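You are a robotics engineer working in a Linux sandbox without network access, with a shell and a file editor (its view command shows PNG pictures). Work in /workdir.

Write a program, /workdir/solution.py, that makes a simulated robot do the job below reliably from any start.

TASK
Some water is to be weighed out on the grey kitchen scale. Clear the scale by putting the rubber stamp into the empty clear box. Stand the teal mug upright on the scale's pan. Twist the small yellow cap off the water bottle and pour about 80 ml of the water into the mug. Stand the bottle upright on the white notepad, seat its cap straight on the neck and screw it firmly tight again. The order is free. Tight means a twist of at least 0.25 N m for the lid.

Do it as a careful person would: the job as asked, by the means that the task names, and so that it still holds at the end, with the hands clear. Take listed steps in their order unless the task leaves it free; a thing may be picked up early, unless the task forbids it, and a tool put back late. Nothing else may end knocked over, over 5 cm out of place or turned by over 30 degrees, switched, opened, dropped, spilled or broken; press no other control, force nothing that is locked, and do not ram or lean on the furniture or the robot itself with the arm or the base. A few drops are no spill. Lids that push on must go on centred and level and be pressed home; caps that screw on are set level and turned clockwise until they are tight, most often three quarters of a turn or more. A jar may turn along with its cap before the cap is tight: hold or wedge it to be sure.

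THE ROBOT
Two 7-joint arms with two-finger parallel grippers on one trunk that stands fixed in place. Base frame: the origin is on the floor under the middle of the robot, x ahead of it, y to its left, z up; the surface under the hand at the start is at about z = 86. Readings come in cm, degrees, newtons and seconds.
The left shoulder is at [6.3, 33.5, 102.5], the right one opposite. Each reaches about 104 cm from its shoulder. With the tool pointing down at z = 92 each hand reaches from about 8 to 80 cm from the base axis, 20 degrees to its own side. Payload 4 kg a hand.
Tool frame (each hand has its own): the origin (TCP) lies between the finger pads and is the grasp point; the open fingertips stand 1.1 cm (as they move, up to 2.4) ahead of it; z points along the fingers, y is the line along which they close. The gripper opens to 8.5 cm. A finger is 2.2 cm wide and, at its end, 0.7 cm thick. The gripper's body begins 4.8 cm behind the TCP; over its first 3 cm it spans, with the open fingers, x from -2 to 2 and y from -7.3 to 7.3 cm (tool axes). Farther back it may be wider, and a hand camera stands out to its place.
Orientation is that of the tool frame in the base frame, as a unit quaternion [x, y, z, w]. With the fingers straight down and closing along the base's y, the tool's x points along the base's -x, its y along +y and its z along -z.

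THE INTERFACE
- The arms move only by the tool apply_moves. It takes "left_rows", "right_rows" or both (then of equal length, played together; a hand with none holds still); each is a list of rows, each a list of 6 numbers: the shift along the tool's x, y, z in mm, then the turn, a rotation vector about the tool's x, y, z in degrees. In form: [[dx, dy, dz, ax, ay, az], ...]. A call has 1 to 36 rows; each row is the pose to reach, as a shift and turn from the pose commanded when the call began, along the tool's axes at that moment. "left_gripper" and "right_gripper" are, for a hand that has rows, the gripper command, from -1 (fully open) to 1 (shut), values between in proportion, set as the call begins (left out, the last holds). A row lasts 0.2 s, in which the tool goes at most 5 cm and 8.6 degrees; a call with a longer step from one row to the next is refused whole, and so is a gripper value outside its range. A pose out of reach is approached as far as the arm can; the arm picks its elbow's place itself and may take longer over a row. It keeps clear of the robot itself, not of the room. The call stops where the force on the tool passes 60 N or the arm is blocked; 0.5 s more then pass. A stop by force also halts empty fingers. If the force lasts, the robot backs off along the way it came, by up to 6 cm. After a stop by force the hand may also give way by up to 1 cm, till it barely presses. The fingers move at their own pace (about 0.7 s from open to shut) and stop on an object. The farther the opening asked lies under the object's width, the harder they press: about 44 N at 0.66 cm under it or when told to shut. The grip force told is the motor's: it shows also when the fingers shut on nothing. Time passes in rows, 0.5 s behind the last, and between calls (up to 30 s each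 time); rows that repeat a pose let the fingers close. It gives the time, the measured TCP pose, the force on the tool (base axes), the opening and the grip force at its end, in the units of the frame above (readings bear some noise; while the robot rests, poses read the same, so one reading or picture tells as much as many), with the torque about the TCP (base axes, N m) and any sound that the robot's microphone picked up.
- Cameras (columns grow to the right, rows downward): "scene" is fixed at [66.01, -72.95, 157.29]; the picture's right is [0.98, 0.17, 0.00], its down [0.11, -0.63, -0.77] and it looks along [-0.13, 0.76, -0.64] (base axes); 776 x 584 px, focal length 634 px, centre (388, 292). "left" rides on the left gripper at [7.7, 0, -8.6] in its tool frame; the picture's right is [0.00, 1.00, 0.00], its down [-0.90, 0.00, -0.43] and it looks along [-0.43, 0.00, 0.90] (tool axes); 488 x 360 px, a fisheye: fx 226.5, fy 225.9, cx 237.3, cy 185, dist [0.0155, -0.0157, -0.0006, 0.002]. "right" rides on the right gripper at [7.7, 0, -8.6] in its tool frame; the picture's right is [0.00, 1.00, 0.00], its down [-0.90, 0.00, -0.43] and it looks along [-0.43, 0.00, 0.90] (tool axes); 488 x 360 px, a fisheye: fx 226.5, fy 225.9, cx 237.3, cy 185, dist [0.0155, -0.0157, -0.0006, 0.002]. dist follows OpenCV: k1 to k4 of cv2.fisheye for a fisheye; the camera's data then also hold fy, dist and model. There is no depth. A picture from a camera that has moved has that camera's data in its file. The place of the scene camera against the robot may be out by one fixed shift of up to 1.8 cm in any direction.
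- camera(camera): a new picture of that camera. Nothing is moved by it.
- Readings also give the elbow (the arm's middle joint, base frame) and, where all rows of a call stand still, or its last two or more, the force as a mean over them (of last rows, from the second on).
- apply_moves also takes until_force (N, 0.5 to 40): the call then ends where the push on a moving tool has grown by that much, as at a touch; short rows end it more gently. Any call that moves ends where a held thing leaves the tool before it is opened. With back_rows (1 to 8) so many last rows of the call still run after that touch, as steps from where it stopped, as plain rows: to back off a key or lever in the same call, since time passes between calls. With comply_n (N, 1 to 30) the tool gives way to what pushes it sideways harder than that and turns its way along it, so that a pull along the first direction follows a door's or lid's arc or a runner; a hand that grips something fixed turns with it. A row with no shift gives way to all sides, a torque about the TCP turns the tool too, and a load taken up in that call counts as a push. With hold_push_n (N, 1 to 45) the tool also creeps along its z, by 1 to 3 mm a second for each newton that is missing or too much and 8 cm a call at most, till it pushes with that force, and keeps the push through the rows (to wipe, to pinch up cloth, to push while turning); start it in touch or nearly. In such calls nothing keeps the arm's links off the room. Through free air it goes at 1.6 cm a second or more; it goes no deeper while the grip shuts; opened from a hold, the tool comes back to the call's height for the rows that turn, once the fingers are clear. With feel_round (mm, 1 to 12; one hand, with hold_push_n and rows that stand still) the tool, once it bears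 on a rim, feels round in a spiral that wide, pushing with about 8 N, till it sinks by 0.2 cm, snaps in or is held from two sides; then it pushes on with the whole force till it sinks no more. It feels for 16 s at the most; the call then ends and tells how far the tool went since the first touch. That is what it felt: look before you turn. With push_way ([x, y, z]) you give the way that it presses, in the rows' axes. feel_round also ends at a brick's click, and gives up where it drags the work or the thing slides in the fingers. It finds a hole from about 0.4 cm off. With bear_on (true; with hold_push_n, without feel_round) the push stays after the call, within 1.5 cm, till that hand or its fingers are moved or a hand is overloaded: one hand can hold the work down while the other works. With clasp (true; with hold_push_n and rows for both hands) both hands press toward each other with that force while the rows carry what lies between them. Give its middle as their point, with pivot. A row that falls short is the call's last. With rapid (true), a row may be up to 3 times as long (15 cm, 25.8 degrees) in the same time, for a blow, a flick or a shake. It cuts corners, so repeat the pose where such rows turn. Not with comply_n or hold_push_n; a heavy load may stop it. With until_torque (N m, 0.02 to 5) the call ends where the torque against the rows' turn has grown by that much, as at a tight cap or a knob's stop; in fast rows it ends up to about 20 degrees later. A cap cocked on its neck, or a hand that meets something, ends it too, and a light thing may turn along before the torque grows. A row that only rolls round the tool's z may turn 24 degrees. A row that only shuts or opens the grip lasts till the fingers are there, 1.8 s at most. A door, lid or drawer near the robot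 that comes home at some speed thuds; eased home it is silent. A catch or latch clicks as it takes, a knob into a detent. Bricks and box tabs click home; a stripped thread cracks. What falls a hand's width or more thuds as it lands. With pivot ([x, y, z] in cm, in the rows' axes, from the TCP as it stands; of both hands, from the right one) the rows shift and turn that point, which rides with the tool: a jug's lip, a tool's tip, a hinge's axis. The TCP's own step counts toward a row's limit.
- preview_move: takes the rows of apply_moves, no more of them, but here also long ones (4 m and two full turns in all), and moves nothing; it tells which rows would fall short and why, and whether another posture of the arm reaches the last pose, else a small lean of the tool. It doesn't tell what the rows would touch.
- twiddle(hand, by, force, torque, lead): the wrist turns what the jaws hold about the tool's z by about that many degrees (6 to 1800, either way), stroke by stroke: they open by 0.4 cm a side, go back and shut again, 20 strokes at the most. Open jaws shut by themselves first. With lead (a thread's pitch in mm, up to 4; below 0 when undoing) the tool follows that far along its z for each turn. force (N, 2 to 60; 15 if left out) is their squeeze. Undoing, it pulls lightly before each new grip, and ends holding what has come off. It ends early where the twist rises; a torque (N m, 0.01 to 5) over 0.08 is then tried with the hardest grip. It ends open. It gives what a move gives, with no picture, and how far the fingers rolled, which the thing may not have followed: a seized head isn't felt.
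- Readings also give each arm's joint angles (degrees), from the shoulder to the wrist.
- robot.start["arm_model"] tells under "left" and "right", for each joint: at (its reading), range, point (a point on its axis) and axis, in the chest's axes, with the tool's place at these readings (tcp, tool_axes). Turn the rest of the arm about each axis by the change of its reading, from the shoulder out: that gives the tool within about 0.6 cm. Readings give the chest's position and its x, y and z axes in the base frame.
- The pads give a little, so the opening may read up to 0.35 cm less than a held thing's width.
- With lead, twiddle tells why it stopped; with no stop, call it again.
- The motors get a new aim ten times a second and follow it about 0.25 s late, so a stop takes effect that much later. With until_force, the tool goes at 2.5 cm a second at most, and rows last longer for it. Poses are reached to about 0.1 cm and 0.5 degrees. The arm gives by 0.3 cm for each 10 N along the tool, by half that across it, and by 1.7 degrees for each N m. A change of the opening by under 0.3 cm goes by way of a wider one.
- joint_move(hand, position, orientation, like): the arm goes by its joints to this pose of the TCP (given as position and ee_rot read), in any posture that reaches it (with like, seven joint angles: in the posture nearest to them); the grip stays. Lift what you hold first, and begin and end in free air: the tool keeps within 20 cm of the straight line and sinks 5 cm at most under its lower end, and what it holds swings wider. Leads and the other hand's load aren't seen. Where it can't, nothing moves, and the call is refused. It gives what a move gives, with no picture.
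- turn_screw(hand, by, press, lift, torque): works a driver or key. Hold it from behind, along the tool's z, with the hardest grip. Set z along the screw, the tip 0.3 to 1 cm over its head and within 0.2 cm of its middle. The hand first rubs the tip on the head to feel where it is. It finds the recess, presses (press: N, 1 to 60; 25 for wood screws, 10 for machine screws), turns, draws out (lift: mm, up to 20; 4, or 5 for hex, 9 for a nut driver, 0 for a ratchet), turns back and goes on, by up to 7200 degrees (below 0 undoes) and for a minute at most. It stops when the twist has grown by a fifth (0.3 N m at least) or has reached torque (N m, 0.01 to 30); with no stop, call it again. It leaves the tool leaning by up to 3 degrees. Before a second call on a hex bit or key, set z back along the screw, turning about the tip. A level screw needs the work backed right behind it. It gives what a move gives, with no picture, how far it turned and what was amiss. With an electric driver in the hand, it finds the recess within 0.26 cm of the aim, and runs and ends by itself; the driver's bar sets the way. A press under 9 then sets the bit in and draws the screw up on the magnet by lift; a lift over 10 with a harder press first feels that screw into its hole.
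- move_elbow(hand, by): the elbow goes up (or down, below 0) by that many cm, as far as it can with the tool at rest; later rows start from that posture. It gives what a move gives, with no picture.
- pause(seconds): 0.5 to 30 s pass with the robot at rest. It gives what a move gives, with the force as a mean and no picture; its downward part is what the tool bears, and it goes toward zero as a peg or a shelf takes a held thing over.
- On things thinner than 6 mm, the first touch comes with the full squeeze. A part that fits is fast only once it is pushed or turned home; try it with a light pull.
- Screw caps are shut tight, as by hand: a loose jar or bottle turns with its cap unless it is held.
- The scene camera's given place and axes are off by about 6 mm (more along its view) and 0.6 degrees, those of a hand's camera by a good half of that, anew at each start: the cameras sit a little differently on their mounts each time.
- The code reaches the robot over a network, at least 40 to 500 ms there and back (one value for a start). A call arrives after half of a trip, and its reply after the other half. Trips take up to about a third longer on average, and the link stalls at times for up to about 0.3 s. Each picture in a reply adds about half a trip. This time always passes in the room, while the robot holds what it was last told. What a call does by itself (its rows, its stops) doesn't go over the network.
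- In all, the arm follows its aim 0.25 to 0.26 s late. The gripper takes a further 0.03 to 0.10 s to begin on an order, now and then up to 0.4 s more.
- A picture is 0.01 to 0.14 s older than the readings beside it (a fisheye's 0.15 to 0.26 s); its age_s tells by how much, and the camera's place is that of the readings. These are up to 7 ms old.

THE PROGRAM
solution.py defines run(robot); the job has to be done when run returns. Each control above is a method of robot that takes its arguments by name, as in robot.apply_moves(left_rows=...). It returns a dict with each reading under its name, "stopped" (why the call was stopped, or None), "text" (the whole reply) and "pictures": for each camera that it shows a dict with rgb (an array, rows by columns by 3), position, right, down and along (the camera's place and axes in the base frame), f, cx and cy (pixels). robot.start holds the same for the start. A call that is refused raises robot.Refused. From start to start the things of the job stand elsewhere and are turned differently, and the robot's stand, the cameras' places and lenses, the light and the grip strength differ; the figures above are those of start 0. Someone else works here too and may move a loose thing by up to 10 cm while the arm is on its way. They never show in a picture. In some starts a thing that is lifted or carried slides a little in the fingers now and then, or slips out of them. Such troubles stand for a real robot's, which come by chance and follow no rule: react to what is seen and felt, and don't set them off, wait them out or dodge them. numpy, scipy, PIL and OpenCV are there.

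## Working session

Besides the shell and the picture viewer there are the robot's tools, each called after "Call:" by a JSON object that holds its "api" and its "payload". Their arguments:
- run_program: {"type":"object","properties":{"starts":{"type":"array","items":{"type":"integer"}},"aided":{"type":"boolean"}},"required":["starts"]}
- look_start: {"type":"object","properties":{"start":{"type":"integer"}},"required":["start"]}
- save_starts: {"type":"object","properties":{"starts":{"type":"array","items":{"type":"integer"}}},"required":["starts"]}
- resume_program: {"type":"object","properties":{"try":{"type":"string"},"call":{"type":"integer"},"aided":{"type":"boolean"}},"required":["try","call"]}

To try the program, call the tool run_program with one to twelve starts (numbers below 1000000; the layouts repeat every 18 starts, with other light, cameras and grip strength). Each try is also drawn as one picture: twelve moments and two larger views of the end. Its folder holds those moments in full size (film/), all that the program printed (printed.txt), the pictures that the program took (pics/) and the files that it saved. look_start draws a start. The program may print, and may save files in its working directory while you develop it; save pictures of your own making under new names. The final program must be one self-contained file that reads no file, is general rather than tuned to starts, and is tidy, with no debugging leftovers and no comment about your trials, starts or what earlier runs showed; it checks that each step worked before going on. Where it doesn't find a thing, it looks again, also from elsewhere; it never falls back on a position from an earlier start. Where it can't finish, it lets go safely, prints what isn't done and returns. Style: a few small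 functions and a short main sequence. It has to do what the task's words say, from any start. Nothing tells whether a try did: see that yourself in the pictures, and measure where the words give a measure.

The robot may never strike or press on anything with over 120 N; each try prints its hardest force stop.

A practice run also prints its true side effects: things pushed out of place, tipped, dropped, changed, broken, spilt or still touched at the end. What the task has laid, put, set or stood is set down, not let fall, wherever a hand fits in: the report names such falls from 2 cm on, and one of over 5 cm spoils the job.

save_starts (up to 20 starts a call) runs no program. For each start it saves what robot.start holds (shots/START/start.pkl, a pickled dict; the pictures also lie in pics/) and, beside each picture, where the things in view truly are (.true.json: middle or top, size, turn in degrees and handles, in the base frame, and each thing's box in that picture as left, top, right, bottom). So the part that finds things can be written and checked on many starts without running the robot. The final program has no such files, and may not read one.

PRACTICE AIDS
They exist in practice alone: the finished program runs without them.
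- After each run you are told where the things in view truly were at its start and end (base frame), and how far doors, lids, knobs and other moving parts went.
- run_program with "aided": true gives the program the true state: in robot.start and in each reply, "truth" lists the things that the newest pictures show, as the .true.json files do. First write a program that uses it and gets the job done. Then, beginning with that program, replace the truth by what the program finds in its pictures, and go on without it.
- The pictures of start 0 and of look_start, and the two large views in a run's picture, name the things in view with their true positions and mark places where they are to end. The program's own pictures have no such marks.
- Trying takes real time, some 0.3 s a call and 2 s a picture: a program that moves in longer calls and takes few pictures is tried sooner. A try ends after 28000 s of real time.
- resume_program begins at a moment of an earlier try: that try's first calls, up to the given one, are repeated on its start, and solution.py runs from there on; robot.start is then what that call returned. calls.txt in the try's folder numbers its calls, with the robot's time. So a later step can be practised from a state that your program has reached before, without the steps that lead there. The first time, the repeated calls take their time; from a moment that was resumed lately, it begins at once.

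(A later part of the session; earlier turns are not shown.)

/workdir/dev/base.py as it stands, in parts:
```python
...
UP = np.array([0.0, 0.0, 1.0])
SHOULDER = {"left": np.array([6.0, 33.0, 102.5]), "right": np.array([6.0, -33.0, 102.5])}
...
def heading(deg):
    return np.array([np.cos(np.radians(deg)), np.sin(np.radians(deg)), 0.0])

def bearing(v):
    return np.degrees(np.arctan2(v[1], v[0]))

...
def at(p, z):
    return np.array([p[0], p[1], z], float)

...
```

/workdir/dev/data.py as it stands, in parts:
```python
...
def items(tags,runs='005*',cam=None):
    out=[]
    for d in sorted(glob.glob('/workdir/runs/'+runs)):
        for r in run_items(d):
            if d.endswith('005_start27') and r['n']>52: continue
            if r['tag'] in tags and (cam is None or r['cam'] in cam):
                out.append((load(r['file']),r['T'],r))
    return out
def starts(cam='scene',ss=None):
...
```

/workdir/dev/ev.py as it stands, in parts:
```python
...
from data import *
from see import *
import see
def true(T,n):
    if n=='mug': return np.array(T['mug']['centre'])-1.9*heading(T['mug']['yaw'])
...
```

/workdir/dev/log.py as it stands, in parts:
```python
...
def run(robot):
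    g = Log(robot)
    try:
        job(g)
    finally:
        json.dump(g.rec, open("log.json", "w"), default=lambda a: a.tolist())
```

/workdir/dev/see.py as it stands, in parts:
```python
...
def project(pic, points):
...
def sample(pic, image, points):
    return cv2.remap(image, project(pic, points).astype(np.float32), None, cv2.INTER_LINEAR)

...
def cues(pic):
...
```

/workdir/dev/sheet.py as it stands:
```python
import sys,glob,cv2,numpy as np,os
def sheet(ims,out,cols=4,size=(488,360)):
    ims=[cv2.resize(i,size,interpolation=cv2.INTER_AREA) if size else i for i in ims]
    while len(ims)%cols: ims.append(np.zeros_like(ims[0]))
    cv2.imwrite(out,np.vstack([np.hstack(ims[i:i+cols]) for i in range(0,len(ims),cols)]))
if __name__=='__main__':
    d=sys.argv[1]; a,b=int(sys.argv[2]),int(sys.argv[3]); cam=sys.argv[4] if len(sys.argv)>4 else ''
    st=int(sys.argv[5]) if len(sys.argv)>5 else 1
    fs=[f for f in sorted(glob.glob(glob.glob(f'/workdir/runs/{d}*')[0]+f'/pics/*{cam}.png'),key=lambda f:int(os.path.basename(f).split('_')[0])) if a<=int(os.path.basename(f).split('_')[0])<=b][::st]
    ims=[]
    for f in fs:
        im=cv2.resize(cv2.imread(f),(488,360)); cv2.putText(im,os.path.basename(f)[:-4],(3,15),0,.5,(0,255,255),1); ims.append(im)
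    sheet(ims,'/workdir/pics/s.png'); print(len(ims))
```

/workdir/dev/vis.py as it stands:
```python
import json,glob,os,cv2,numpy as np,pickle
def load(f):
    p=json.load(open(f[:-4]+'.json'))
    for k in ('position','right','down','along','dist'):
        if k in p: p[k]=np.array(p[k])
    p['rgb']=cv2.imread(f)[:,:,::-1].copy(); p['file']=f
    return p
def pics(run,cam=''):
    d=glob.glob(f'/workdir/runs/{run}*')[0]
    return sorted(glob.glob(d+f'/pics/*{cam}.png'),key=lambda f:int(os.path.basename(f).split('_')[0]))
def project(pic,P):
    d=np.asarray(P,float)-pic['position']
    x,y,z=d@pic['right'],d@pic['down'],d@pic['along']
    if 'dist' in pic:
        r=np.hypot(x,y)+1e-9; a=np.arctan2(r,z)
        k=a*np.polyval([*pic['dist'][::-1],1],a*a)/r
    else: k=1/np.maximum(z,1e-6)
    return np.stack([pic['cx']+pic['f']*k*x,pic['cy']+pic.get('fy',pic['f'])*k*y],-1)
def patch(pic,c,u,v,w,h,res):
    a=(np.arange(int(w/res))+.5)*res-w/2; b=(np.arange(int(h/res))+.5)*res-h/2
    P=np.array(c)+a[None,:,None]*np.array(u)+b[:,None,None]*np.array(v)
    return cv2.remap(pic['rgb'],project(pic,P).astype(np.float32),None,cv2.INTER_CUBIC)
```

View /workdir/pics/s.png

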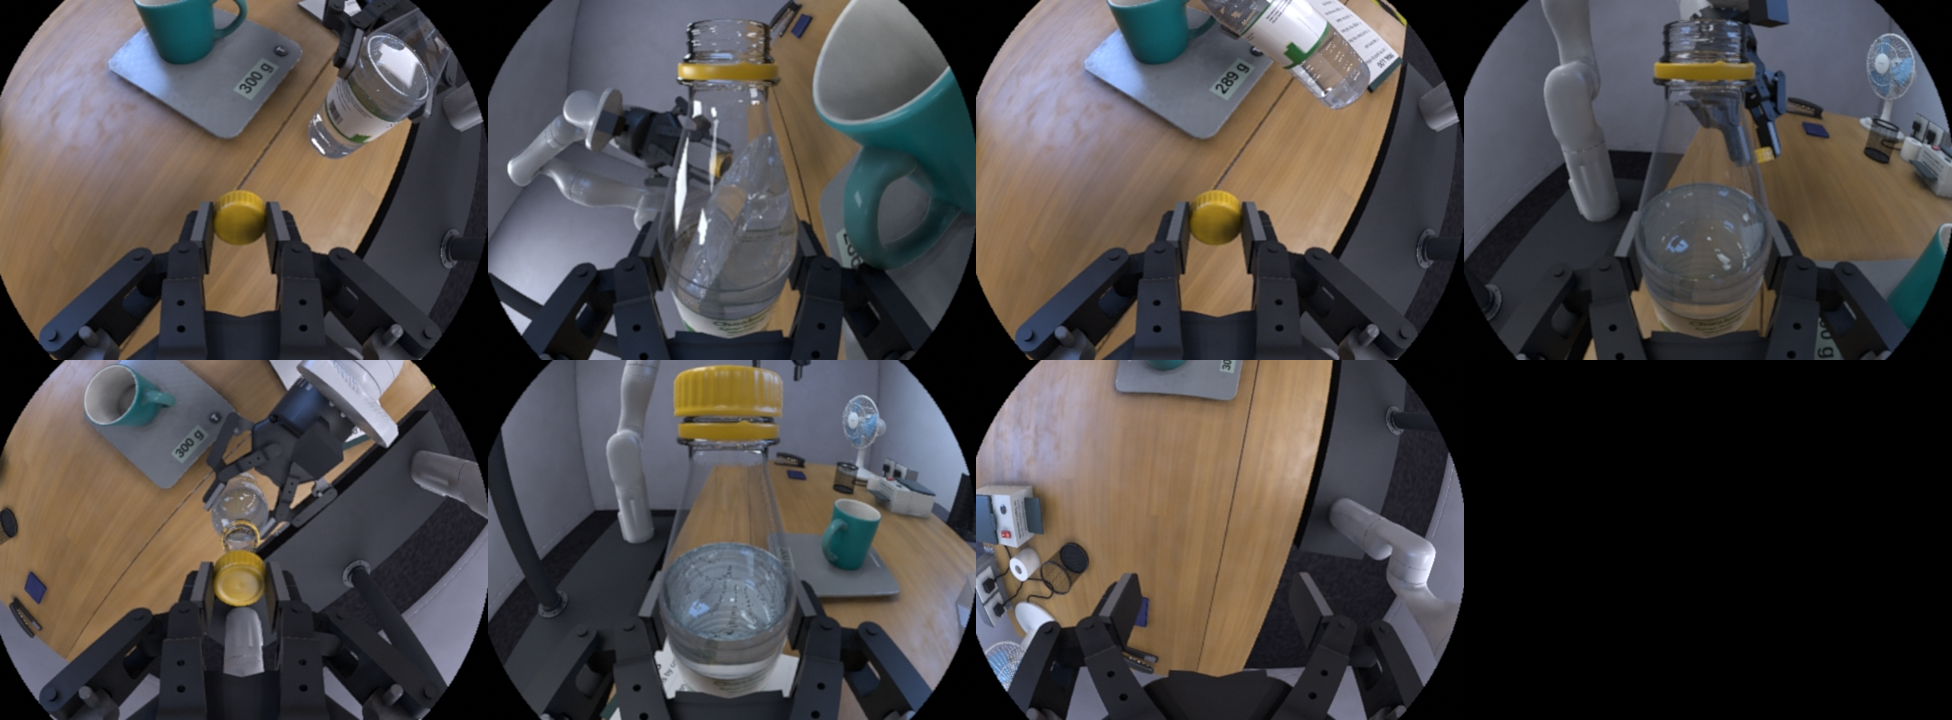

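```bash
cd /workdir/dev; cat > o3.py <<'E'
from data import *
vals=[300,300,300,303,305,315,318,327,332,345,349,360,365,379]
fs=pics('003','left')[-16:-2]
P=[patch(load(f),[45.2,1.5,87.8],[0,-1,0],[-1,0,0],9,5,.02)[:,:,1].astype(np.float32) for f in fs]
m=np.mean(P[:3],0); bg=np.median(m[165:175,100:250]); ink=np.clip((bg-m)/(bg-m[70:170,90:360].min()),0,1)
c=ink[70:175].max(0)>.55; print(np.nonzero(np.diff(c))[0]); r=ink[:,95:270].max(1)>.55; print(np.nonzero(np.diff(r))[0]); r=ink[:,290:360].max(1)>.55; print(np.nonzero(np.diff(r))[0])
pitch=56; x0=98; y0=73
G={}
for v,p in zip(vals,P):
    ink=np.clip((bg-p)/(bg-35),0,1)
    for k,ch in zip((0,1,2,3.55),str(v)+'g'):
        x=int(x0+k*pitch); G.setdefault(ch,[]).append(ink[y0:y0+105,x:x+56])
rows=['']*15
for ch in '0123456789g':
    g=np.mean(G[ch],0); g=g+1.0*(g-cv2.GaussianBlur(g,(0,0),4))
    s=cv2.resize(g,(8,15),interpolation=cv2.INTER_AREA)
    for i in range(15): rows[i]+=''.join('.+#'[int(np.clip(round(2*a),0,2))] for a in s[i])+' '
print('\n'.join(r.strip() for r in rows))
E
python3 o3.py
```

```text
[103 149 158 205 214 260 298 348]
[ 78 148 247]
[ 94 169 247]
........ ........ ........ ........ ........ ........ ........ ........ ........ ........ ........
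.+####+. ..+##+.. .+####+. .+####+. ....##+. .######. ..+###+. +######+ .+####+. .+####+. ........
.+#++##. .+###+.. .##++##. .##++##. ...+##+. .##...+. .+##+##. .++++##+ .##+.##. +##++##. ........
.##..+#. .+.+#+.. .++..+#. .+...+#+ ...###+. .#+..... .##..... ....+#+. .#+..+#. +#+..##. .+##++++
.#+..+#+ ...+#+.. .....##. ....+##. ..#++#+. .###++.. .#++++.. ....##+. .##.+##. +#+..+#+ +##++##+
+#+..+#+ ...+#+.. ....##+. ...###+. .+#..#+. .######. +######. ...+#+.. .+####+. +##++##+ +#+..+#+
+#+..+#+ ...+#+.. ..+##+.. ...++#+. .#+.+#+. .+...+#+ +##..+#+ ...##+.. .##+.##. .+#####+ +#+..+#+
+#+..+#+ ...+#+.. .+##+... .....+#+ +##+###+ .....+#+ +#+..+#+ ..+#+... +#+..+#+ ..++.+#+ +#+..+#+
.##..##. ...+#+.. .##+.... +#+..+#+ +++####+ +#+..+#+ +##..+#+ ..+#+... +#+..+#+ .++..##. +#+..##+
.+####+. .++###++ +######+ .######. ....+#+. +######. .+#####. ..##+... +##++##. .#####+. +######+
..+##+.. .+####++ .++####+ .++##+.. .....++. .++##+.. ..+##++. ..+#+... .++###.. .+###+.. .++++##+
........ ........ ........ ........ ........ ........ ........ ........ ........ ........ .++..+#+
........ ........ ........ ........ ........ ........ ........ ........ ........ ........ .##++##.
........ ........ ........ ........ ........ ........ ........ ........ ........ ........ .++##++.
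........ ........ ........ ........ ........ ........ ........ ........ ........ ........ ........
```

```bash
cd /workdir/dev; python3 - <<'E'
import subprocess
art=subprocess.run(['python3','o3.py'],capture_output=True,text=True).stdout.split('\n',3)[3].strip()
open('ocr.py','w').write('from see import *\nGLYPHS = """\n'+art+'\n"""\n'+'''
def read_display(pic, place, yaw):
    cell = 0.14 / 3
    rows, cols = np.mgrid[-60:60, -100:100][..., None] * cell
    ink = -sample(pic, pic["rgb"].mean(2), place - rows * heading(yaw) - cols * heading(yaw + 90)).astype(np.float32)
    art = np.float32([[[".+#".index(c) for c in g] for g in line.split()] for line in GLYPHS.strip().splitlines()])
    glyphs = [cv2.GaussianBlur(cv2.resize(g, None, fx=3, fy=3), (0, 0), 1) for g in art.swapaxes(0, 1)]
    *digits, unit = [cv2.matchTemplate(ink, g, cv2.TM_CCOEFF_NORMED) for g in glyphs]
    digits = np.array([cv2.dilate(d, np.ones((5, 5))) for d in digits])
    anchor = unit + np.roll(digits.max(0), 37, 1) + .5*np.roll(digits.max(0), 85, 1)
    row, col = np.unravel_index(anchor.argmax(), anchor.shape)
    fits = digits[:, row, [col - 85, col - 61, col - 37]]
    s=np.sort(fits,0)
    return int(fits.argmax(0) @ [100, 10, 1]), min(s[-1].min(),unit[row,col]), (s[-1]-s[-2]).min()
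''')
E
cat > o4.py <<'E'
from data import *
from ocr import *
vals=[300,300,300,303,305,315,318,327,332,345,349,360,365,379,378]
rng=np.random.default_rng(0)
P=[load(f) for f in pics('003','left')[-16:-1]]
print('dist',np.linalg.norm(P[0]['position']-[45.2,1.5,87.8]))
for blur,noise in ((0,0),(.7,3),(1,4),(1.3,5),(1.6,6)):
    ok=[];bad=[]
    for v,p in zip(vals,P):
      for k in range(6):
        q=dict(p); q['rgb']=(cv2.GaussianBlur(p['rgb'].astype(float),(0,0),blur) if blur else p['rgb'])+rng.normal(0,noise,p['rgb'].shape)
        r=read_display(q,np.array([45.2,1.5,87.8])+rng.uniform(-1,1,3)*[.5,.5,.6],rng.uniform(-2.5,2.5))
        (ok if r[0]==v else bad).append((v,*r))
    a=np.array(ok); print(blur,len(ok),a[:,2].min(),np.median(a[:,2]),a[:,3].min(),np.median(a[:,3]),[np.array(b) for b in bad[:6]])
for p,T,r in items(['mug done','tilt','display','survey'],cam=['left']):
    c=np.array(T['kitchen scale pan']['top'])+[-10.4,.5,0]
    print(r['tag'][:4],np.array(read_display(p,c,0)),end='\n' if r['tag']=='tilt' else ' ')
E
python3 o4.py
```

```text
dist 25.786899774885697
0 90 0.889561116695404 0.9582008719444275 0.07587766647338867 0.11696645617485046 []
0.7 90 0.8878118395805359 0.9513044655323029 0.04453462362289429 0.09847438335418701 []
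1 90 0.814542293548584 0.9179378747940063 0.015264689922332764 0.07585889101028442 []
1.3 80 0.8284367322921753 0.856888085603714 0.0017875432968139648 0.044731467962265015 [array([305.  , 306.  ,   0.84,   0.02]), array([305.  , 306.  ,   0.84,   0.02]), array([305.  , 306.  ,   0.83,   0.01]), array([305.  , 306.  ,   0.84,   0.01]), array([305.  , 306.  ,   0.82,   0.  ]), array([345.  , 346.  ,   0.85,   0.01])]
1.6 54 0.7776035070419312 0.7955001294612885 0.0016402006149291992 0.030814528465270996 [array([300.  , 306.  ,   0.78,   0.01]), array([300.  , 306.  ,   0.79,   0.  ]), array([300.  , 306.  ,   0.79,   0.01]), array([300.  , 306.  ,   0.79,   0.  ]), array([300.  , 306.  ,   0.78,   0.  ]), array([300.  , 306.  ,   0.79,   0.01])]
surv [945.     0.31   0.03] mug  [300.     0.92   0.09] disp [300.     0.92   0.1 ] disp [300.     0.93   0.11] disp [300.     0.95   0.13] tilt [300.     0.95   0.11]
surv [45.    0.21  0.  ] mug  [300.     0.91   0.09] disp [300.     0.92   0.11] disp [300.     0.93   0.1 ] disp [300.     0.95   0.13] tilt [300.     0.95   0.11]
surv [415.     0.36   0.03] mug  [300.     0.93   0.11] disp [300.     0.93   0.1 ] disp [300.     0.93   0.13] disp [300.     0.95   0.12] tilt [300.     0.95   0.12]
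surv [946.     0.35   0.  ] mug  [300.     0.85   0.06] disp [300.     0.86   0.06] disp [300.     0.87   0.07] disp [300.     0.92   0.09] tilt [300.     0.9    0.08]
surv [445.     0.27   0.  ] mug  [300.     0.9    0.09] disp [300.     0.91   0.08] disp [300.     0.91   0.08] disp [300.     0.94   0.12] tilt [300.     0.95   0.1 ]
surv [445.     0.35   0.02] mug  [300.     0.92   0.09] surv [45.    0.35  0.01] mug  [300.     0.93   0.1 ] disp [300.     0.94   0.11] disp [300.     0.94   0.12] disp [300.     0.94   0.14] tilt [300.     0.94   0.12]
surv [446.     0.25   0.01] mug  [300.     0.9    0.08] disp [300.     0.9    0.09] disp [300.     0.89   0.12] disp [300.     0.94   0.11] tilt [289.     0.92   0.09]
```

```bash
cd /workdir/dev; cat > y1.py <<'E'
from data import *
from see import *
from sheet import sheet
ims=[]
for tag,cam,w in (('cap a','left',50),('cap b','left',50),('cap up','left',50),('bottle above','right',35),('bottle pre','right',50),('bottle near','right',60),('bottle at','right',75),('back','right',75),('tilt','right',75),('tight','right',75)):
    I=items([tag],cam=[cam])
    for p,T,r in I:
        c=at(T['water bottle']['centre'],T['water bottle']['foot_top_z'][1]-1)
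        if tag=='tilt': u=np.array([238,80])
        else: u=project(p,c)
        y=cues(p)['yellow']
        a=cv2.resize(cv2.getRectSubPix(p['rgb'],(2*w,2*w),tuple(map(float,u))),(120,120))[:,:,::-1]
        b=cv2.resize(cv2.getRectSubPix((y*255).astype(np.uint8),(2*w,2*w),tuple(map(float,u))),(120,120))
        ims+=[a,np.dstack([b]*3)]
    ims+=[0*a]*(16-2*len(I))
sheet(ims,'../pics/s.png',16,None)
E
python3 y1.py
```

```text
(no output)
```

View /workdir/pics/s.png

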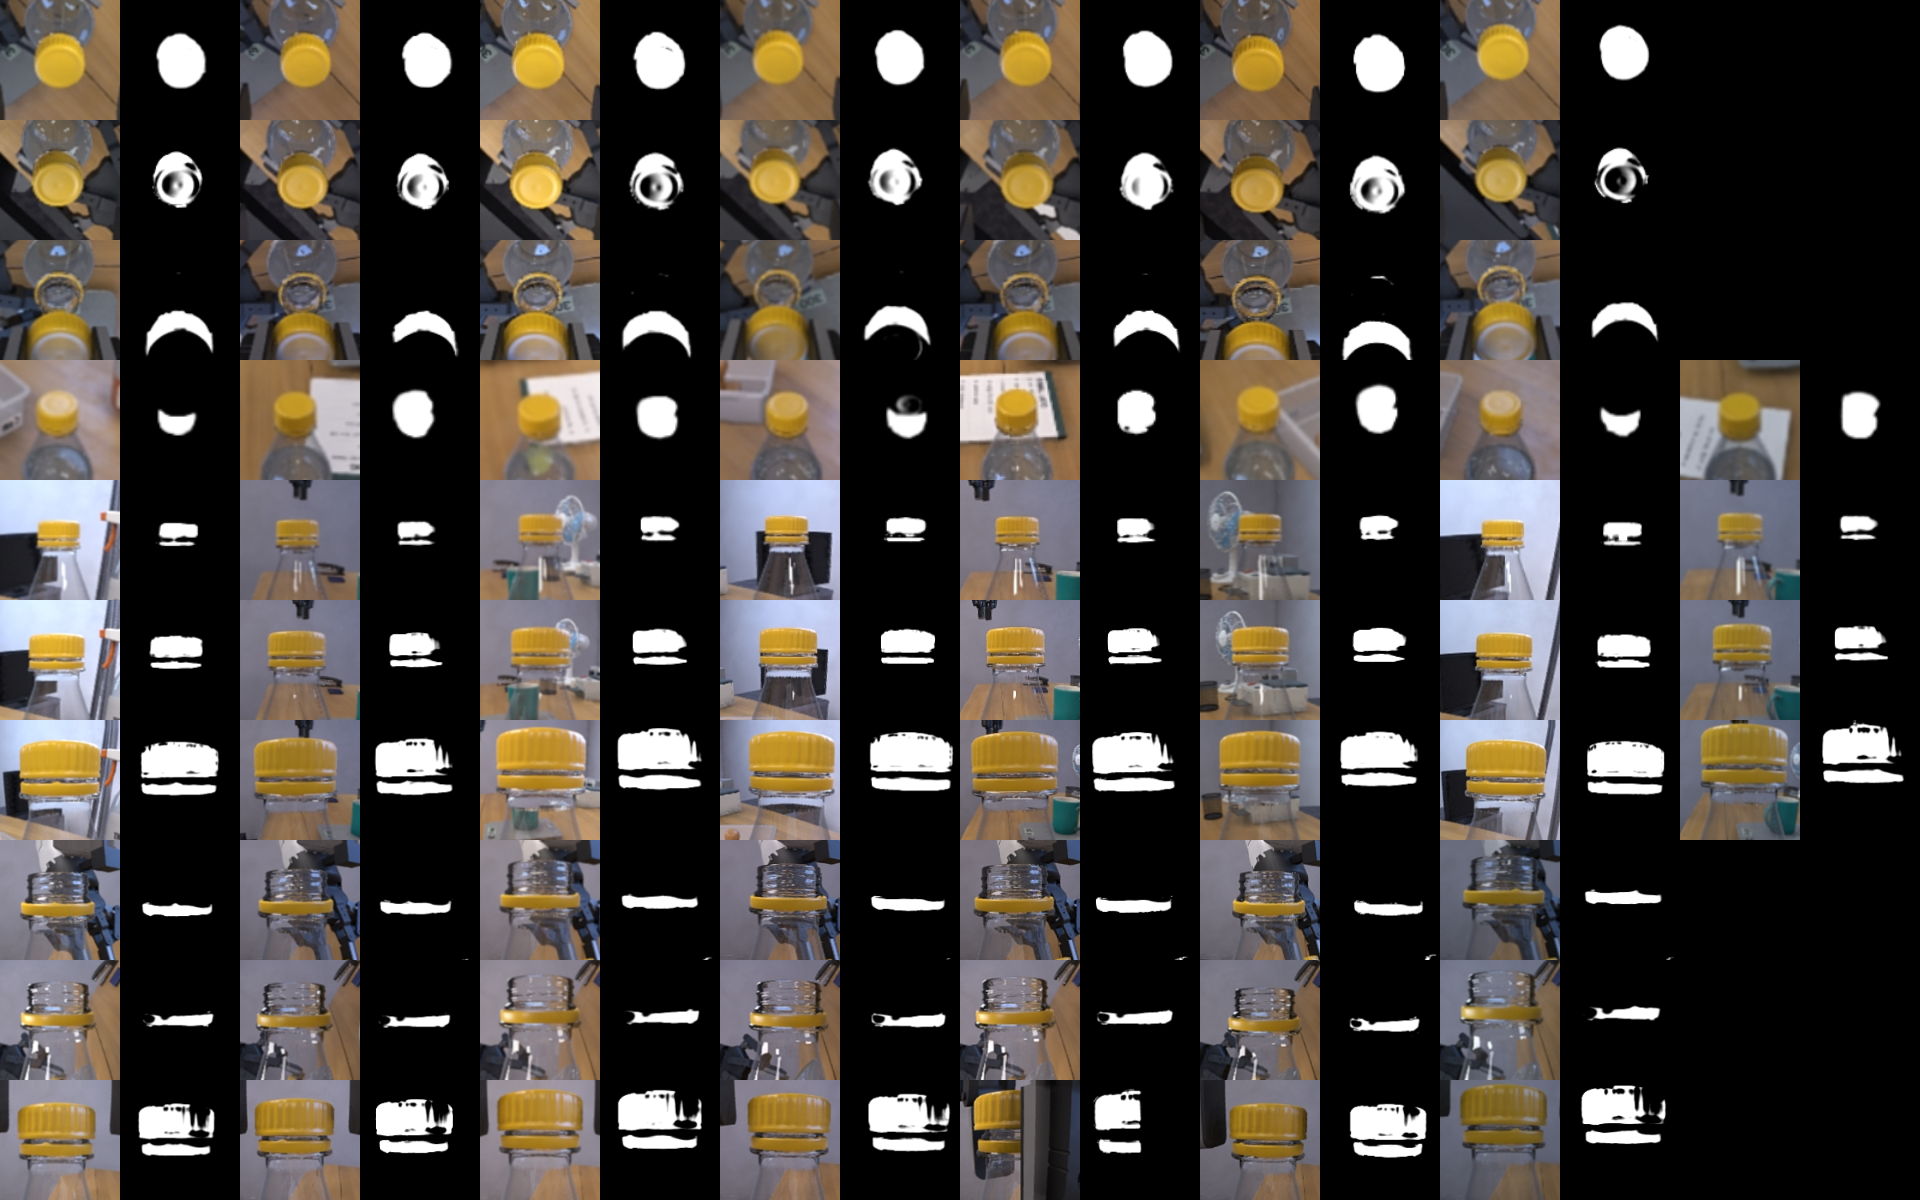

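```bash
cd /workdir/dev; cat > yel.py <<'E'
from see import *
RING = [(1.52, 0), (1.52, 0.45)]
CAPPED = [(1.52, 0), (1.6, 0.85), (1.55, 2.15)]
K=.8; TH=.4
def outline_fit(pic, guess, profile, axes=np.eye(3), slack=(3,3,3)):
    a = np.radians(np.arange(0, 360, 10))
    ways = np.array([np.cos(a), np.sin(a)])
    body = np.vstack([r * ways.T @ axes[:2] + z * axes[2] for r, z in profile])
    r, g, b = cv2.split(cv2.GaussianBlur(pic["rgb"].astype(np.float32), (0, 0), 0.7))
    gold = g - b - K * (r - g)
    (u, v), radius = cv2.minEnclosingCircle(project(pic, guess + body).astype(np.float32))
    gold *= cv2.circle(np.zeros_like(gold), (int(u), int(v)), int(1.9 * radius), 1, -1)
    mask = (gold > TH * cv2.blur(gold, (5, 5)).max()).astype(np.uint8)
    n, labels = cv2.connectedComponents(cv2.dilate(mask, np.ones((int(radius / 4) + 1, 3))))
    blob = (labels == np.bincount(labels[mask > 0], gold[mask > 0] ** 2).argmax()) & (mask > 0)
    outline_fit.mask=blob*155+mask*100
    reach = (np.argwhere(blob)[:, ::-1] @ ways).max(0)
    def misfit(shift):
        return np.r_[(project(pic, guess + shift @ axes + body) @ ways).max(0) - reach, shift / slack]
    fit = least_squares(misfit, np.zeros(3), loss="soft_l1")
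    return guess + fit.x @ axes, np.sqrt(np.mean(fit.fun ** 2)) / radius, fit.fun
E
cat > y2.py <<'E'
from data import *
from yel import *
from sheet import sheet
ims=[];E={}
for tag,cam,w in (('cap a','left',50),('cap b','left',50),('bottle above','right',35),('bottle pre','right',50),('bottle near','right',60),('bottle at','right',75),('bottle open','right',75),('cap up','right',75),('back','right',75),('pad over','right',75)):
    I=items([tag],cam=[cam]); e=[]
    for p,T,r in I:
        c=at(T['water bottle']['centre'],T['water bottle']['foot_top_z'][0]+19.45)
        ring=tag in('back','cap up')
        if not ring: c[:2]=T['lid']['centre'][:2]
        u=project(p,c+UP)
        q,res,f=outline_fit(p,c+[.3,-.3,0],RING if ring else CAPPED,slack=(3,3,.001) if cam=='left' or 'above' in tag else (3,3,3))
        if cam=='right':
            h=bearing(p['along']); e.append([(q-c)@heading(h),(q-c)@heading(h+90),(q-c)[2],res])
        else: e.append([*(q-c),res])
        a=cv2.resize(cv2.getRectSubPix(p['rgb'],(2*w,2*w),tuple(map(float,u))),(120,120))[:,:,::-1]
        b=cv2.resize(cv2.getRectSubPix(outline_fit.mask.astype(np.uint8),(2*w,2*w),tuple(map(float,u))),(120,120))
        ims+=[a,np.dstack([b]*3)]
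    ims+=[0*a]*(16-2*len(I))
    e=np.array(e); e=np.delete(e,5,0) if len(e)==8 else e; E[tag]=e
    print(tag,*e.T,sep='\n   ')
print((E['cap a']+E['cap b']).T/2)
sheet(ims,'../pics/s.png',16,None)
E
python3 y2.py
```

```text
cap a
   [-0.07 -0.35  0.01 -0.14 -0.43  0.14 -0.58]
   [-0.16  0.07 -0.13 -0.39  0.09  0.01 -0.37]
   [-0. -0. -0. -0. -0. -0. -0.]
   [0.07 0.09 0.06 0.08 0.09 0.05 0.08]
cap b
   [-0.    0.11 -0.14 -0.02  0.31 -0.27  0.34]
   [ 0.13 -0.19  0.19  0.37 -0.24 -0.05  0.27]
   [-0. -0. -0. -0. -0. -0. -0.]
   [0.06 0.08 0.05 0.08 0.09 0.05 0.08]
bottle above
   [0.51 0.72 0.41 0.43 1.01 0.59 0.47]
   [ 0.25  0.47  0.14 -0.51  0.35 -0.04  0.07]
   [-0. -0. -0. -0. -0. -0. -0.]
   [0.28 0.09 0.1  0.1  0.11 0.18 0.07]
bottle pre
   [4.51 4.61 4.59 3.81 4.55 4.1  4.05]
   [ 0.18  0.42  0.11 -0.5   0.35 -0.24  0.16]
   [0.19 0.31 0.77 0.61 0.62 0.27 0.78]
   [0.04 0.04 0.04 0.04 0.04 0.03 0.04]
bottle near
   [2.16 2.18 1.59 1.67 2.14 2.06 1.57]
   [ 0.23  0.39  0.09 -0.46  0.4  -0.25 -0.  ]
   [0.22 0.36 0.54 0.54 0.59 0.26 0.77]
   [0.03 0.05 0.05 0.03 0.05 0.03 0.05]
bottle at
   [ 0.98  0.87  0.29  0.42 -1.68  1.05  0.36]
   [ 0.05  0.32  0.07 -0.44 -0.23 -0.25 -0.07]
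   [ 0.22  0.29  0.57  0.5  -0.05  0.24  0.79]
   [0.03 0.05 0.05 0.03 0.23 0.03 0.05]
bottle open
   [1.04 0.97 0.31 0.59 0.85 1.15 0.26]
   [ 0.22  0.27  0.16 -0.32  0.33 -0.31 -0.01]
   [0.18 0.26 0.57 0.46 0.41 0.2  0.78]
   [0.03 0.05 0.06 0.06 0.05 0.05 0.05]
cap up
   [ 0.76  0.58 -0.01  0.29  0.44  0.87  0.07]
   [ 0.12  0.23  0.04 -0.35  0.24 -0.27 -0.18]
   [0.3  0.41 0.65 0.55 0.54 0.32 0.85]
   [0.02 0.02 0.01 0.02 0.01 0.02 0.01]
back
   [0.74 0.55 0.06 0.24 0.4  0.84 0.06]
   [ 0.12  0.18  0.   -0.34  0.25 -0.38 -0.13]
   [0.29 0.42 0.68 0.61 0.55 0.34 0.85]
   [0.02 0.02 0.01 0.02 0.02 0.02 0.01]
pad over
   [1.22 1.13 0.46 0.72 0.7  1.23 0.45]
   [ 0.18  0.28  0.06 -0.27  0.3  -0.34  0.01]
   [0.29 0.36 0.72 0.55 0.6  0.37 0.82]
   [0.04 0.05 0.04 0.05 0.06 0.04 0.06]
[[-0.04 -0.12 -0.07 -0.08 -0.06 -0.06 -0.12]
 [-0.02 -0.06  0.03 -0.01 -0.08 -0.02 -0.05]
 [-0.   -0.   -0.   -0.   -0.   -0.   -0.  ]
 [ 0.07  0.09  0.06  0.08  0.09  0.05  0.08]]
```

View /workdir/pics/s.png

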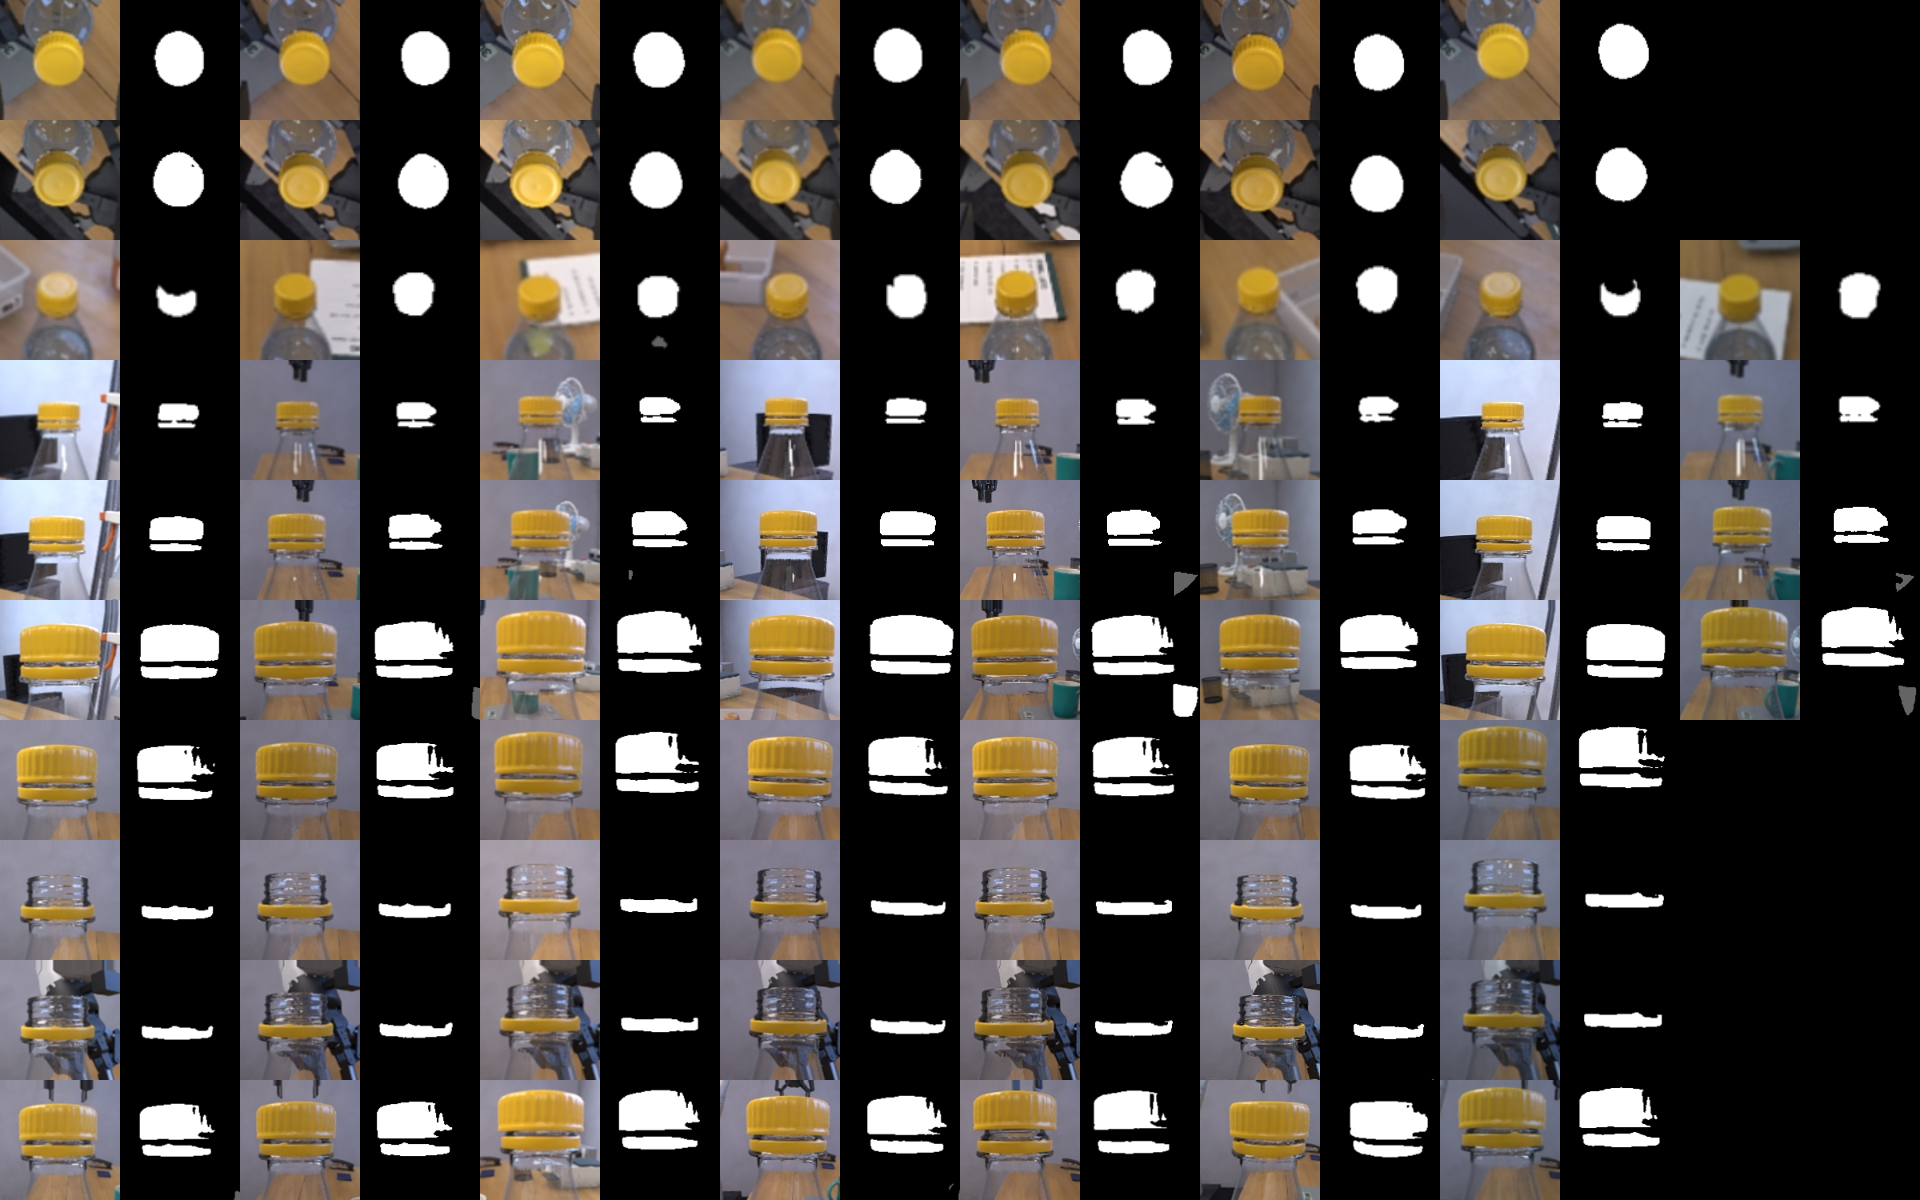

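```bash
cd /workdir/dev; sed -i 's/gold = g - b - K \* (r - g)/gold = np.minimum(r,g) - b - K * abs(r - g)/' yel.py; cat > y3.py <<'E'
from data import *
import yel
from yel import *
D={t:items([t],cam=[c]) for t,c in (('cap a','left'),('cap b','left'),('bottle pre','right'),('bottle near','right'),('bottle at','right'),('bottle open','right'),('cap up','right'),('back','right'),('pad over','right'),('end','right'))}
def go(K,TH,CAPPED,RING,z0):
  yel.K,yel.TH=K,TH; print(K,TH); E={}
  for tag,I in D.items():
    e=[]
    for p,T,r in I:
        if 'start27' in p['file']: continue
        c=at(T['water bottle']['centre'],T['water bottle']['foot_top_z'][0]+z0)
        ring=tag in('back','cap up')
        if not ring: c[:2]=T['lid']['centre'][:2]
        q,res,f=outline_fit(p,c+[.3,-.3,0],RING if ring else CAPPED,slack=(9,9,.001) if r['cam']=='left' else (9,9,9))
        h=bearing(p['along']) if r['cam']=='right' else 0; e.append([(q-c)@heading(h),(q-c)@heading(h+90),(q-c)[2],res])
    e=np.array(e); E[tag]=e
    print('  %-12s'%tag,e.mean(0),e.std(0), e[:,0])
  d=E['cap up']-E['bottle open']; print('  ring-capped',d.mean(0),d.std(0))
  d=(E['cap a']+E['cap b'])/2; print('  two',d.mean(0),d.std(0))
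for K,TH in ((.4,.35),(.6,.3),(.8,.25)):
    go(K,TH,[(1.45,0),(1.5,.7),(1.45,1.85)],[(1.47,0),(1.47,.4)],19.7)
E
python3 y3.py
```

```text
0.4 0.35
  cap a        [-0.24 -0.15  0.    0.03] [0.24 0.18 0.   0.01] [-0.1  -0.4  -0.01 -0.17 -0.47  0.12 -0.61]
  cap b        [0.09 0.13 0.   0.03] [0.21 0.21 0.   0.01] [ 0.02  0.17 -0.1   0.01  0.36 -0.22  0.38]
  bottle pre   [1.28 0.04 0.39 0.03] [0.23 0.25 0.19 0.01] [1.67 1.54 1.12 1.04 1.16 1.34 1.07]
  bottle near  [0.2  0.02 0.36 0.03] [0.25 0.25 0.16 0.01] [ 0.5   0.41 -0.12  0.03  0.25  0.43 -0.11]
  bottle at    [-0.19 -0.03  0.34  0.03] [0.29 0.22 0.18 0.01] [ 0.14 -0.03 -0.57 -0.39 -0.17  0.21 -0.51]
  bottle open  [-0.18 -0.    0.33  0.03] [0.29 0.22 0.18 0.01] [ 0.11  0.02 -0.55 -0.34 -0.13  0.17 -0.58]
  cap up       [-0.   -0.03  0.33  0.01] [0.3  0.21 0.17 0.  ] [ 0.31  0.13 -0.46 -0.18  0.05  0.44 -0.32]
  back         [-0.01 -0.04  0.35  0.01] [0.28 0.22 0.18 0.  ] [ 0.27  0.15 -0.36 -0.21 -0.    0.42 -0.33]
  pad over     [-0.06 -0.    0.44  0.04] [0.31 0.21 0.17 0.01] [ 0.25  0.16 -0.47 -0.2  -0.11  0.37 -0.44]
  end          [0.47 0.07 0.37 0.04] [0.35 0.24 0.19 0.  ] [ 0.92  0.88  0.25  0.23 -0.01  0.78  0.27]
  ring-capped [ 0.18 -0.03  0.   -0.02] [0.06 0.07 0.02 0.01]
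  two [-0.07 -0.01  0.    0.03] [0.03 0.03 0.   0.01]
0.6 0.3
  cap a        [-0.23 -0.16  0.    0.03] [0.24 0.18 0.   0.01] [-0.1  -0.4  -0.01 -0.17 -0.46  0.12 -0.6 ]
  cap b        [0.09 0.13 0.   0.03] [0.21 0.21 0.   0.01] [ 0.02  0.17 -0.1   0.02  0.36 -0.22  0.38]
  bottle pre   [1.1  0.03 0.38 0.03] [0.16 0.25 0.2  0.01] [1.38 1.26 1.03 0.85 1.13 1.08 0.96]
  bottle near  [0.13 0.02 0.36 0.03] [0.25 0.25 0.16 0.01] [ 0.41  0.34 -0.19 -0.01  0.21  0.38 -0.22]
  bottle at    [-0.21 -0.03  0.34  0.03] [0.29 0.22 0.17 0.01] [ 0.11 -0.05 -0.59 -0.41 -0.19  0.2  -0.53]
  bottle open  [-0.21 -0.01  0.33  0.03] [0.28 0.22 0.18 0.01] [ 0.07 -0.01 -0.58 -0.35 -0.14  0.14 -0.61]
  cap up       [-0.03 -0.03  0.33  0.01] [0.31 0.21 0.17 0.  ] [ 0.27  0.13 -0.46 -0.2   0.03  0.42 -0.37]
  back         [-0.04 -0.05  0.35  0.01] [0.28 0.22 0.18 0.  ] [ 0.23  0.13 -0.39 -0.22 -0.07  0.4  -0.38]
  pad over     [-0.08 -0.01  0.44  0.04] [0.31 0.21 0.16 0.01] [ 0.24  0.15 -0.47 -0.22 -0.12  0.35 -0.47]
  end          [0.4  0.06 0.37 0.04] [0.34 0.24 0.19 0.  ] [ 0.76  0.83  0.18  0.22 -0.04  0.73  0.09]
  ring-capped [ 0.18 -0.03  0.   -0.02] [0.06 0.07 0.02 0.01]
  two [-0.07 -0.01  0.    0.03] [0.03 0.03 0.   0.01]
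0.8 0.25
  cap a        [-0.23 -0.16  0.    0.03] [0.24 0.18 0.   0.01] [-0.1  -0.4  -0.01 -0.17 -0.46  0.12 -0.61]
  cap b        [0.09 0.13 0.   0.03] [0.21 0.21 0.   0.01] [ 0.02  0.18 -0.09  0.01  0.36 -0.22  0.38]
  bottle pre   [0.98 0.04 0.38 0.03] [0.26 0.25 0.2  0.01] [1.26 1.26 1.04 0.69 1.11 0.96 0.53]
  bottle near  [0.09 0.02 0.36 0.03] [0.26 0.25 0.16 0.01] [ 0.36  0.28 -0.19 -0.05  0.2   0.37 -0.34]
  bottle at    [-0.22 -0.03  0.34  0.03] [0.28 0.22 0.17 0.01] [ 0.09 -0.06 -0.6  -0.41 -0.19  0.17 -0.55]
  bottle open  [-0.24 -0.01  0.33  0.03] [0.28 0.22 0.18 0.01] [ 0.03 -0.03 -0.61 -0.38 -0.15  0.11 -0.64]
  cap up       [-0.05 -0.03  0.33  0.01] [0.3  0.21 0.17 0.  ] [ 0.23  0.1  -0.46 -0.2   0.02  0.39 -0.41]
  back         [-0.07 -0.05  0.35  0.01] [0.28 0.22 0.18 0.  ] [ 0.2   0.09 -0.4  -0.22 -0.08  0.36 -0.42]
  pad over     [-0.1  -0.01  0.44  0.04] [0.3  0.21 0.16 0.01] [ 0.2   0.11 -0.48 -0.22 -0.14  0.34 -0.49]
  end          [0.34 0.06 0.37 0.04] [0.35 0.24 0.19 0.  ] [ 0.76  0.73  0.05  0.22 -0.07  0.7  -0.01]
  ring-capped [ 0.19 -0.02  0.01 -0.01] [0.05 0.06 0.02 0.01]
  two [-0.07 -0.01  0.    0.03] [0.03 0.03 0.   0.01]
```

```bash
cd /workdir/dev; cat > l1.py <<'E'
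from data import *
from base import *
def seg(p,a,b):
    p,a,b=p[:2],a[:2],b[:2]; t=np.clip((p-a)@(b-a)/((b-a)@(b-a)),0,1); return np.linalg.norm(p-a-t*(b-a))
for s,(p,T,r) in enumerate(starts(ss=list(range(18)))):
    c=lambda n:np.array(T[n]['centre']); pan=np.array(T['kitchen scale pan']['top']); spot=pan-[21,0,0]
    box,b,pad=c('plastic box'),c('water bottle'),c('notepad')
    print(s,'pan',pan[:2],'box',box[:2],'bot',b[:2],'pad',pad[:2],int(T['notepad']['yaw']),'mug',c('mug')[:2],int(T['mug']['yaw']),'| arm-bot %.0f path-box %.0f path-mug %.0f pad-spot %.0f padpath-mug %.0f'%(seg(b,SHOULDER['left'],box),seg(box,b,spot),seg(pan,b,spot),np.linalg.norm((pad-spot)[:2]),seg(pan,pad,spot)))
print([(n,t.get('centre',t.get('top')),t.get('size')) for n,t in T.items()])
E
python3 l1.py; cat ../runs/005_start27/printed.txt | grep -i "stopped\|sound" | head; grep -h "stopped" ../runs/005*/printed.txt | cut -c1-200 | sed 's/[0-9.]\+/N/g' | sort | uniq -c; grep -h " > " ../runs/005_start18/printed.txt
```

```text
0 pan [60.8 11. ] box [88.3 -7. ] bot [ 80.9 -31.7] pad [ 46.2 -20.8] -42 mug [62.3 42.5] 31 | arm-bot 26 path-box 22 path-mug 15 pad-spot 32 padpath-mug 21
1 pan [60.8  6. ] box [ 75.1 -14.7] bot [ 39.6 -34.1] pad [ 50.1 -15.9] 170 mug [50.  22.9] 63 | arm-bot 36 path-box 35 path-mug 21 pad-spot 24 padpath-mug 19
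2 pan [60.8  6. ] box [93.5 -2.7] bot [ 48.6 -34.1] pad [ 68.2 -19.5] -138 mug [44.5 42.7] 83 | arm-bot 46 path-box 51 path-mug 21 pad-spot 38 padpath-mug 14
3 pan [60.8  6. ] box [94.4  0.9] bot [ 54.5 -38.8] pad [ 67.8 -17.6] 85 mug [48.7 45.4] -116 | arm-bot 51 path-box 50 path-mug 20 pad-spot 37 padpath-mug 14
4 pan [60.8  1. ] box [86.7 -6.5] bot [ 77.1 -32.4] pad [ 45.3 -36.6] 144 mug [54.9 16.4] -161 | arm-bot 28 path-box 26 path-mug 14 pad-spot 38 padpath-mug 21
5 pan [55.8  6. ] box [87.3 -2.3] bot [ 45.3 -29.6] pad [ 52.9 -14.4] -89 mug [45.8 30.9] 4 | arm-bot 42 path-box 48 path-mug 20 pad-spot 27 padpath-mug 16
6 pan [65.8  6. ] box [ 86.5 -15.8] bot [ 49.6 -35.5] pad [ 47.2 -12.7] -90 mug [78.4 26.7] -55 | arm-bot 36 path-box 39 path-mug 21 pad-spot 19 padpath-mug 21
7 pan [60.8  1. ] box [78.6 -7.6] bot [ 53.  -40.5] pad [ 46.2 -21.5] -56 mug [68.8 17.3] -88 | arm-bot 41 path-box 34 path-mug 20 pad-spot 23 padpath-mug 20
8 pan [55.8  1. ] box [77.7 -8.5] bot [ 68.3 -29. ] pad [ 43.8 -18.2] 84 mug [53.6 34.6] -34 | arm-bot 23 path-box 22 path-mug 14 pad-spot 21 padpath-mug 19
9 pan [60.8  6. ] box [87.1 -7.6] bot [ 72.  -15.8] pad [ 42.3 -17.5] 36 mug [54.9 33.2] -108 | arm-bot 14 path-box 17 path-mug 12 pad-spot 24 padpath-mug 21
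10 pan [65.8  6. ] box [91.3 -0.7] bot [ 85.  -23.5] pad [ 45.9 -34. ] -12 mug [67.1 30.4] -12 | arm-bot 24 path-box 22 path-mug 12 pad-spot 40 padpath-mug 21
11 pan [55.8  6. ] box [ 80.4 -13.9] bot [ 39.9 -34.3] pad [ 37.4 -17.2] 74 mug [30.3 30.2] -147 | arm-bot 39 path-box 43 path-mug 21 pad-spot 23 padpath-mug 21
12 pan [60.8 11. ] box [88.7 -1.8] bot [ 54.8 -28.3] pad [61.2 -8.8] 104 mug [56.1 36.4] 160 | arm-bot 38 path-box 41 path-mug 20 pad-spot 29 padpath-mug 14
13 pan [55.8  1. ] box [ 73.6 -26.6] bot [ 44.7 -34.5] pad [ 46.9 -18.8] 105 mug [43.1 40.5] -127 | arm-bot 25 path-box 30 path-mug 20 pad-spot 23 padpath-mug 18
14 pan [55.8  1. ] box [ 71.3 -21.6] bot [ 44.6 -37.3] pad [ 38.5 -20.8] -74 mug [71.7 33.6] -35 | arm-bot 29 path-box 30 path-mug 20 pad-spot 22 padpath-mug 21
15 pan [60.8  1. ] box [89.3 -6.7] bot [ 76.  -34.7] pad [ 59.2 -27.8] -176 mug [73.1 21.8] 85 | arm-bot 31 path-box 29 path-mug 15 pad-spot 35 padpath-mug 17
16 pan [55.8  6. ] box [88.5 -5.3] bot [ 72.  -18.3] pad [ 47.3 -19.8] 44 mug [38.4 45.4] -3 | arm-bot 19 path-box 21 path-mug 11 pad-spot 29 padpath-mug 19
17 pan [60.8  6. ] box [90.2 -2.2] bot [ 73.6 -12.7] pad [ 51.3 -29.4] 1 mug [53.  47.4] -41 | arm-bot 16 path-box 20 path-mug 10 pad-spot 37 padpath-mug 20
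[('rubber stamp', [63.4, 10.4, 91.7], [6.2, 3.2, 7.8]), ('plastic box', [90.2, -2.2, 89.3], [13.2, 17.4, 6.6]), ('mug', [53.0, 47.4, 90.7], [11.6, 7.8, 9.5]), ('kitchen scale pan', [60.8, 6.0, 87.8], [14.6, 14.0]), ('water bottle', [73.6, -12.7, 96.6], [6.4, 6.4, 21.3]), ('notepad', [51.3, -29.4, 86.4], [14.8, 21.0, 0.8]), ('kitchen scale tare button', [50.4, 0.5, 87.9], None), ('lid', [73.6, -12.7, 107.0], [3.2, 3.2, 1.3]), ('kitchen scale', [59.0, 6.0, 86.9], [17.0, 22.0, 1.8])]
  stopped: stopped in row 10 (left hand): the force on the tool changed by as much as was asked; the commanded pose now lies on the row's line, as far along as the tool got
  stopped: stopped in row 9 (left hand): the force on the tool changed by as much as was asked; the commanded pose now lies on the row's line, as far along as the tool got
  stopped: stopped in row 3 (right hand): the force on the tool changed by as much as was asked; the commanded pose now lies on the row's line, as far along as the tool got
  SOUND {'heard': 'thud'}
  stopped: the grip shut on nothing
   > fingers rolled: -21.0 | strokes: 1 | stopped: the grip shut on nothing
  stopped: the jaws are shut, and hold nothing
   > fingers rolled: 0.0 | strokes: 0 | stopped: the jaws are shut, and hold nothing
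      7    > fingers rolled: -N | strokes: N | stopped: it has come off its thread and is still held
      1    > fingers rolled: -N | strokes: N | stopped: the grip shut on nothing
      1    > fingers rolled: N | strokes: N | stopped: the jaws are shut, and hold nothing
      7    > fingers rolled: N | strokes: N | stopped: the twist at the wrist rose to the torque asked for
      7    > stopped in row N (left hand): it sank and bears again, or is held from two sides; the commanded pose is now the measured one
      7   stopped: it has come off its thread and is still held
      7   stopped: stopped in row N (left hand): it sank and bears again, or is held from two sides; the commanded pose is now the measured one
     16   stopped: stopped in row N (left hand): the force on the tool changed by as much as was asked; the commanded pose now lies on the row's line, as far along as the tool got
     22   stopped: stopped in row N (right hand): the force on the tool changed by as much as was asked; the commanded pose now lies on the row's line, as far along as the tool got
      1   stopped: the grip shut on nothing
      1   stopped: the jaws are shut, and hold nothing
      7   stopped: the twist at the wrist rose to the torque asked for
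   > fingers rolled: -310.0 | strokes: 3 | stopped: it has come off its thread and is still held
   > stopped in row 3 (left hand): it sank and bears again, or is held from two sides; the commanded pose is now the measured one
   > fingers rolled: 264.0 | strokes: 4 | stopped: the twist at the wrist rose to the torque asked for
```

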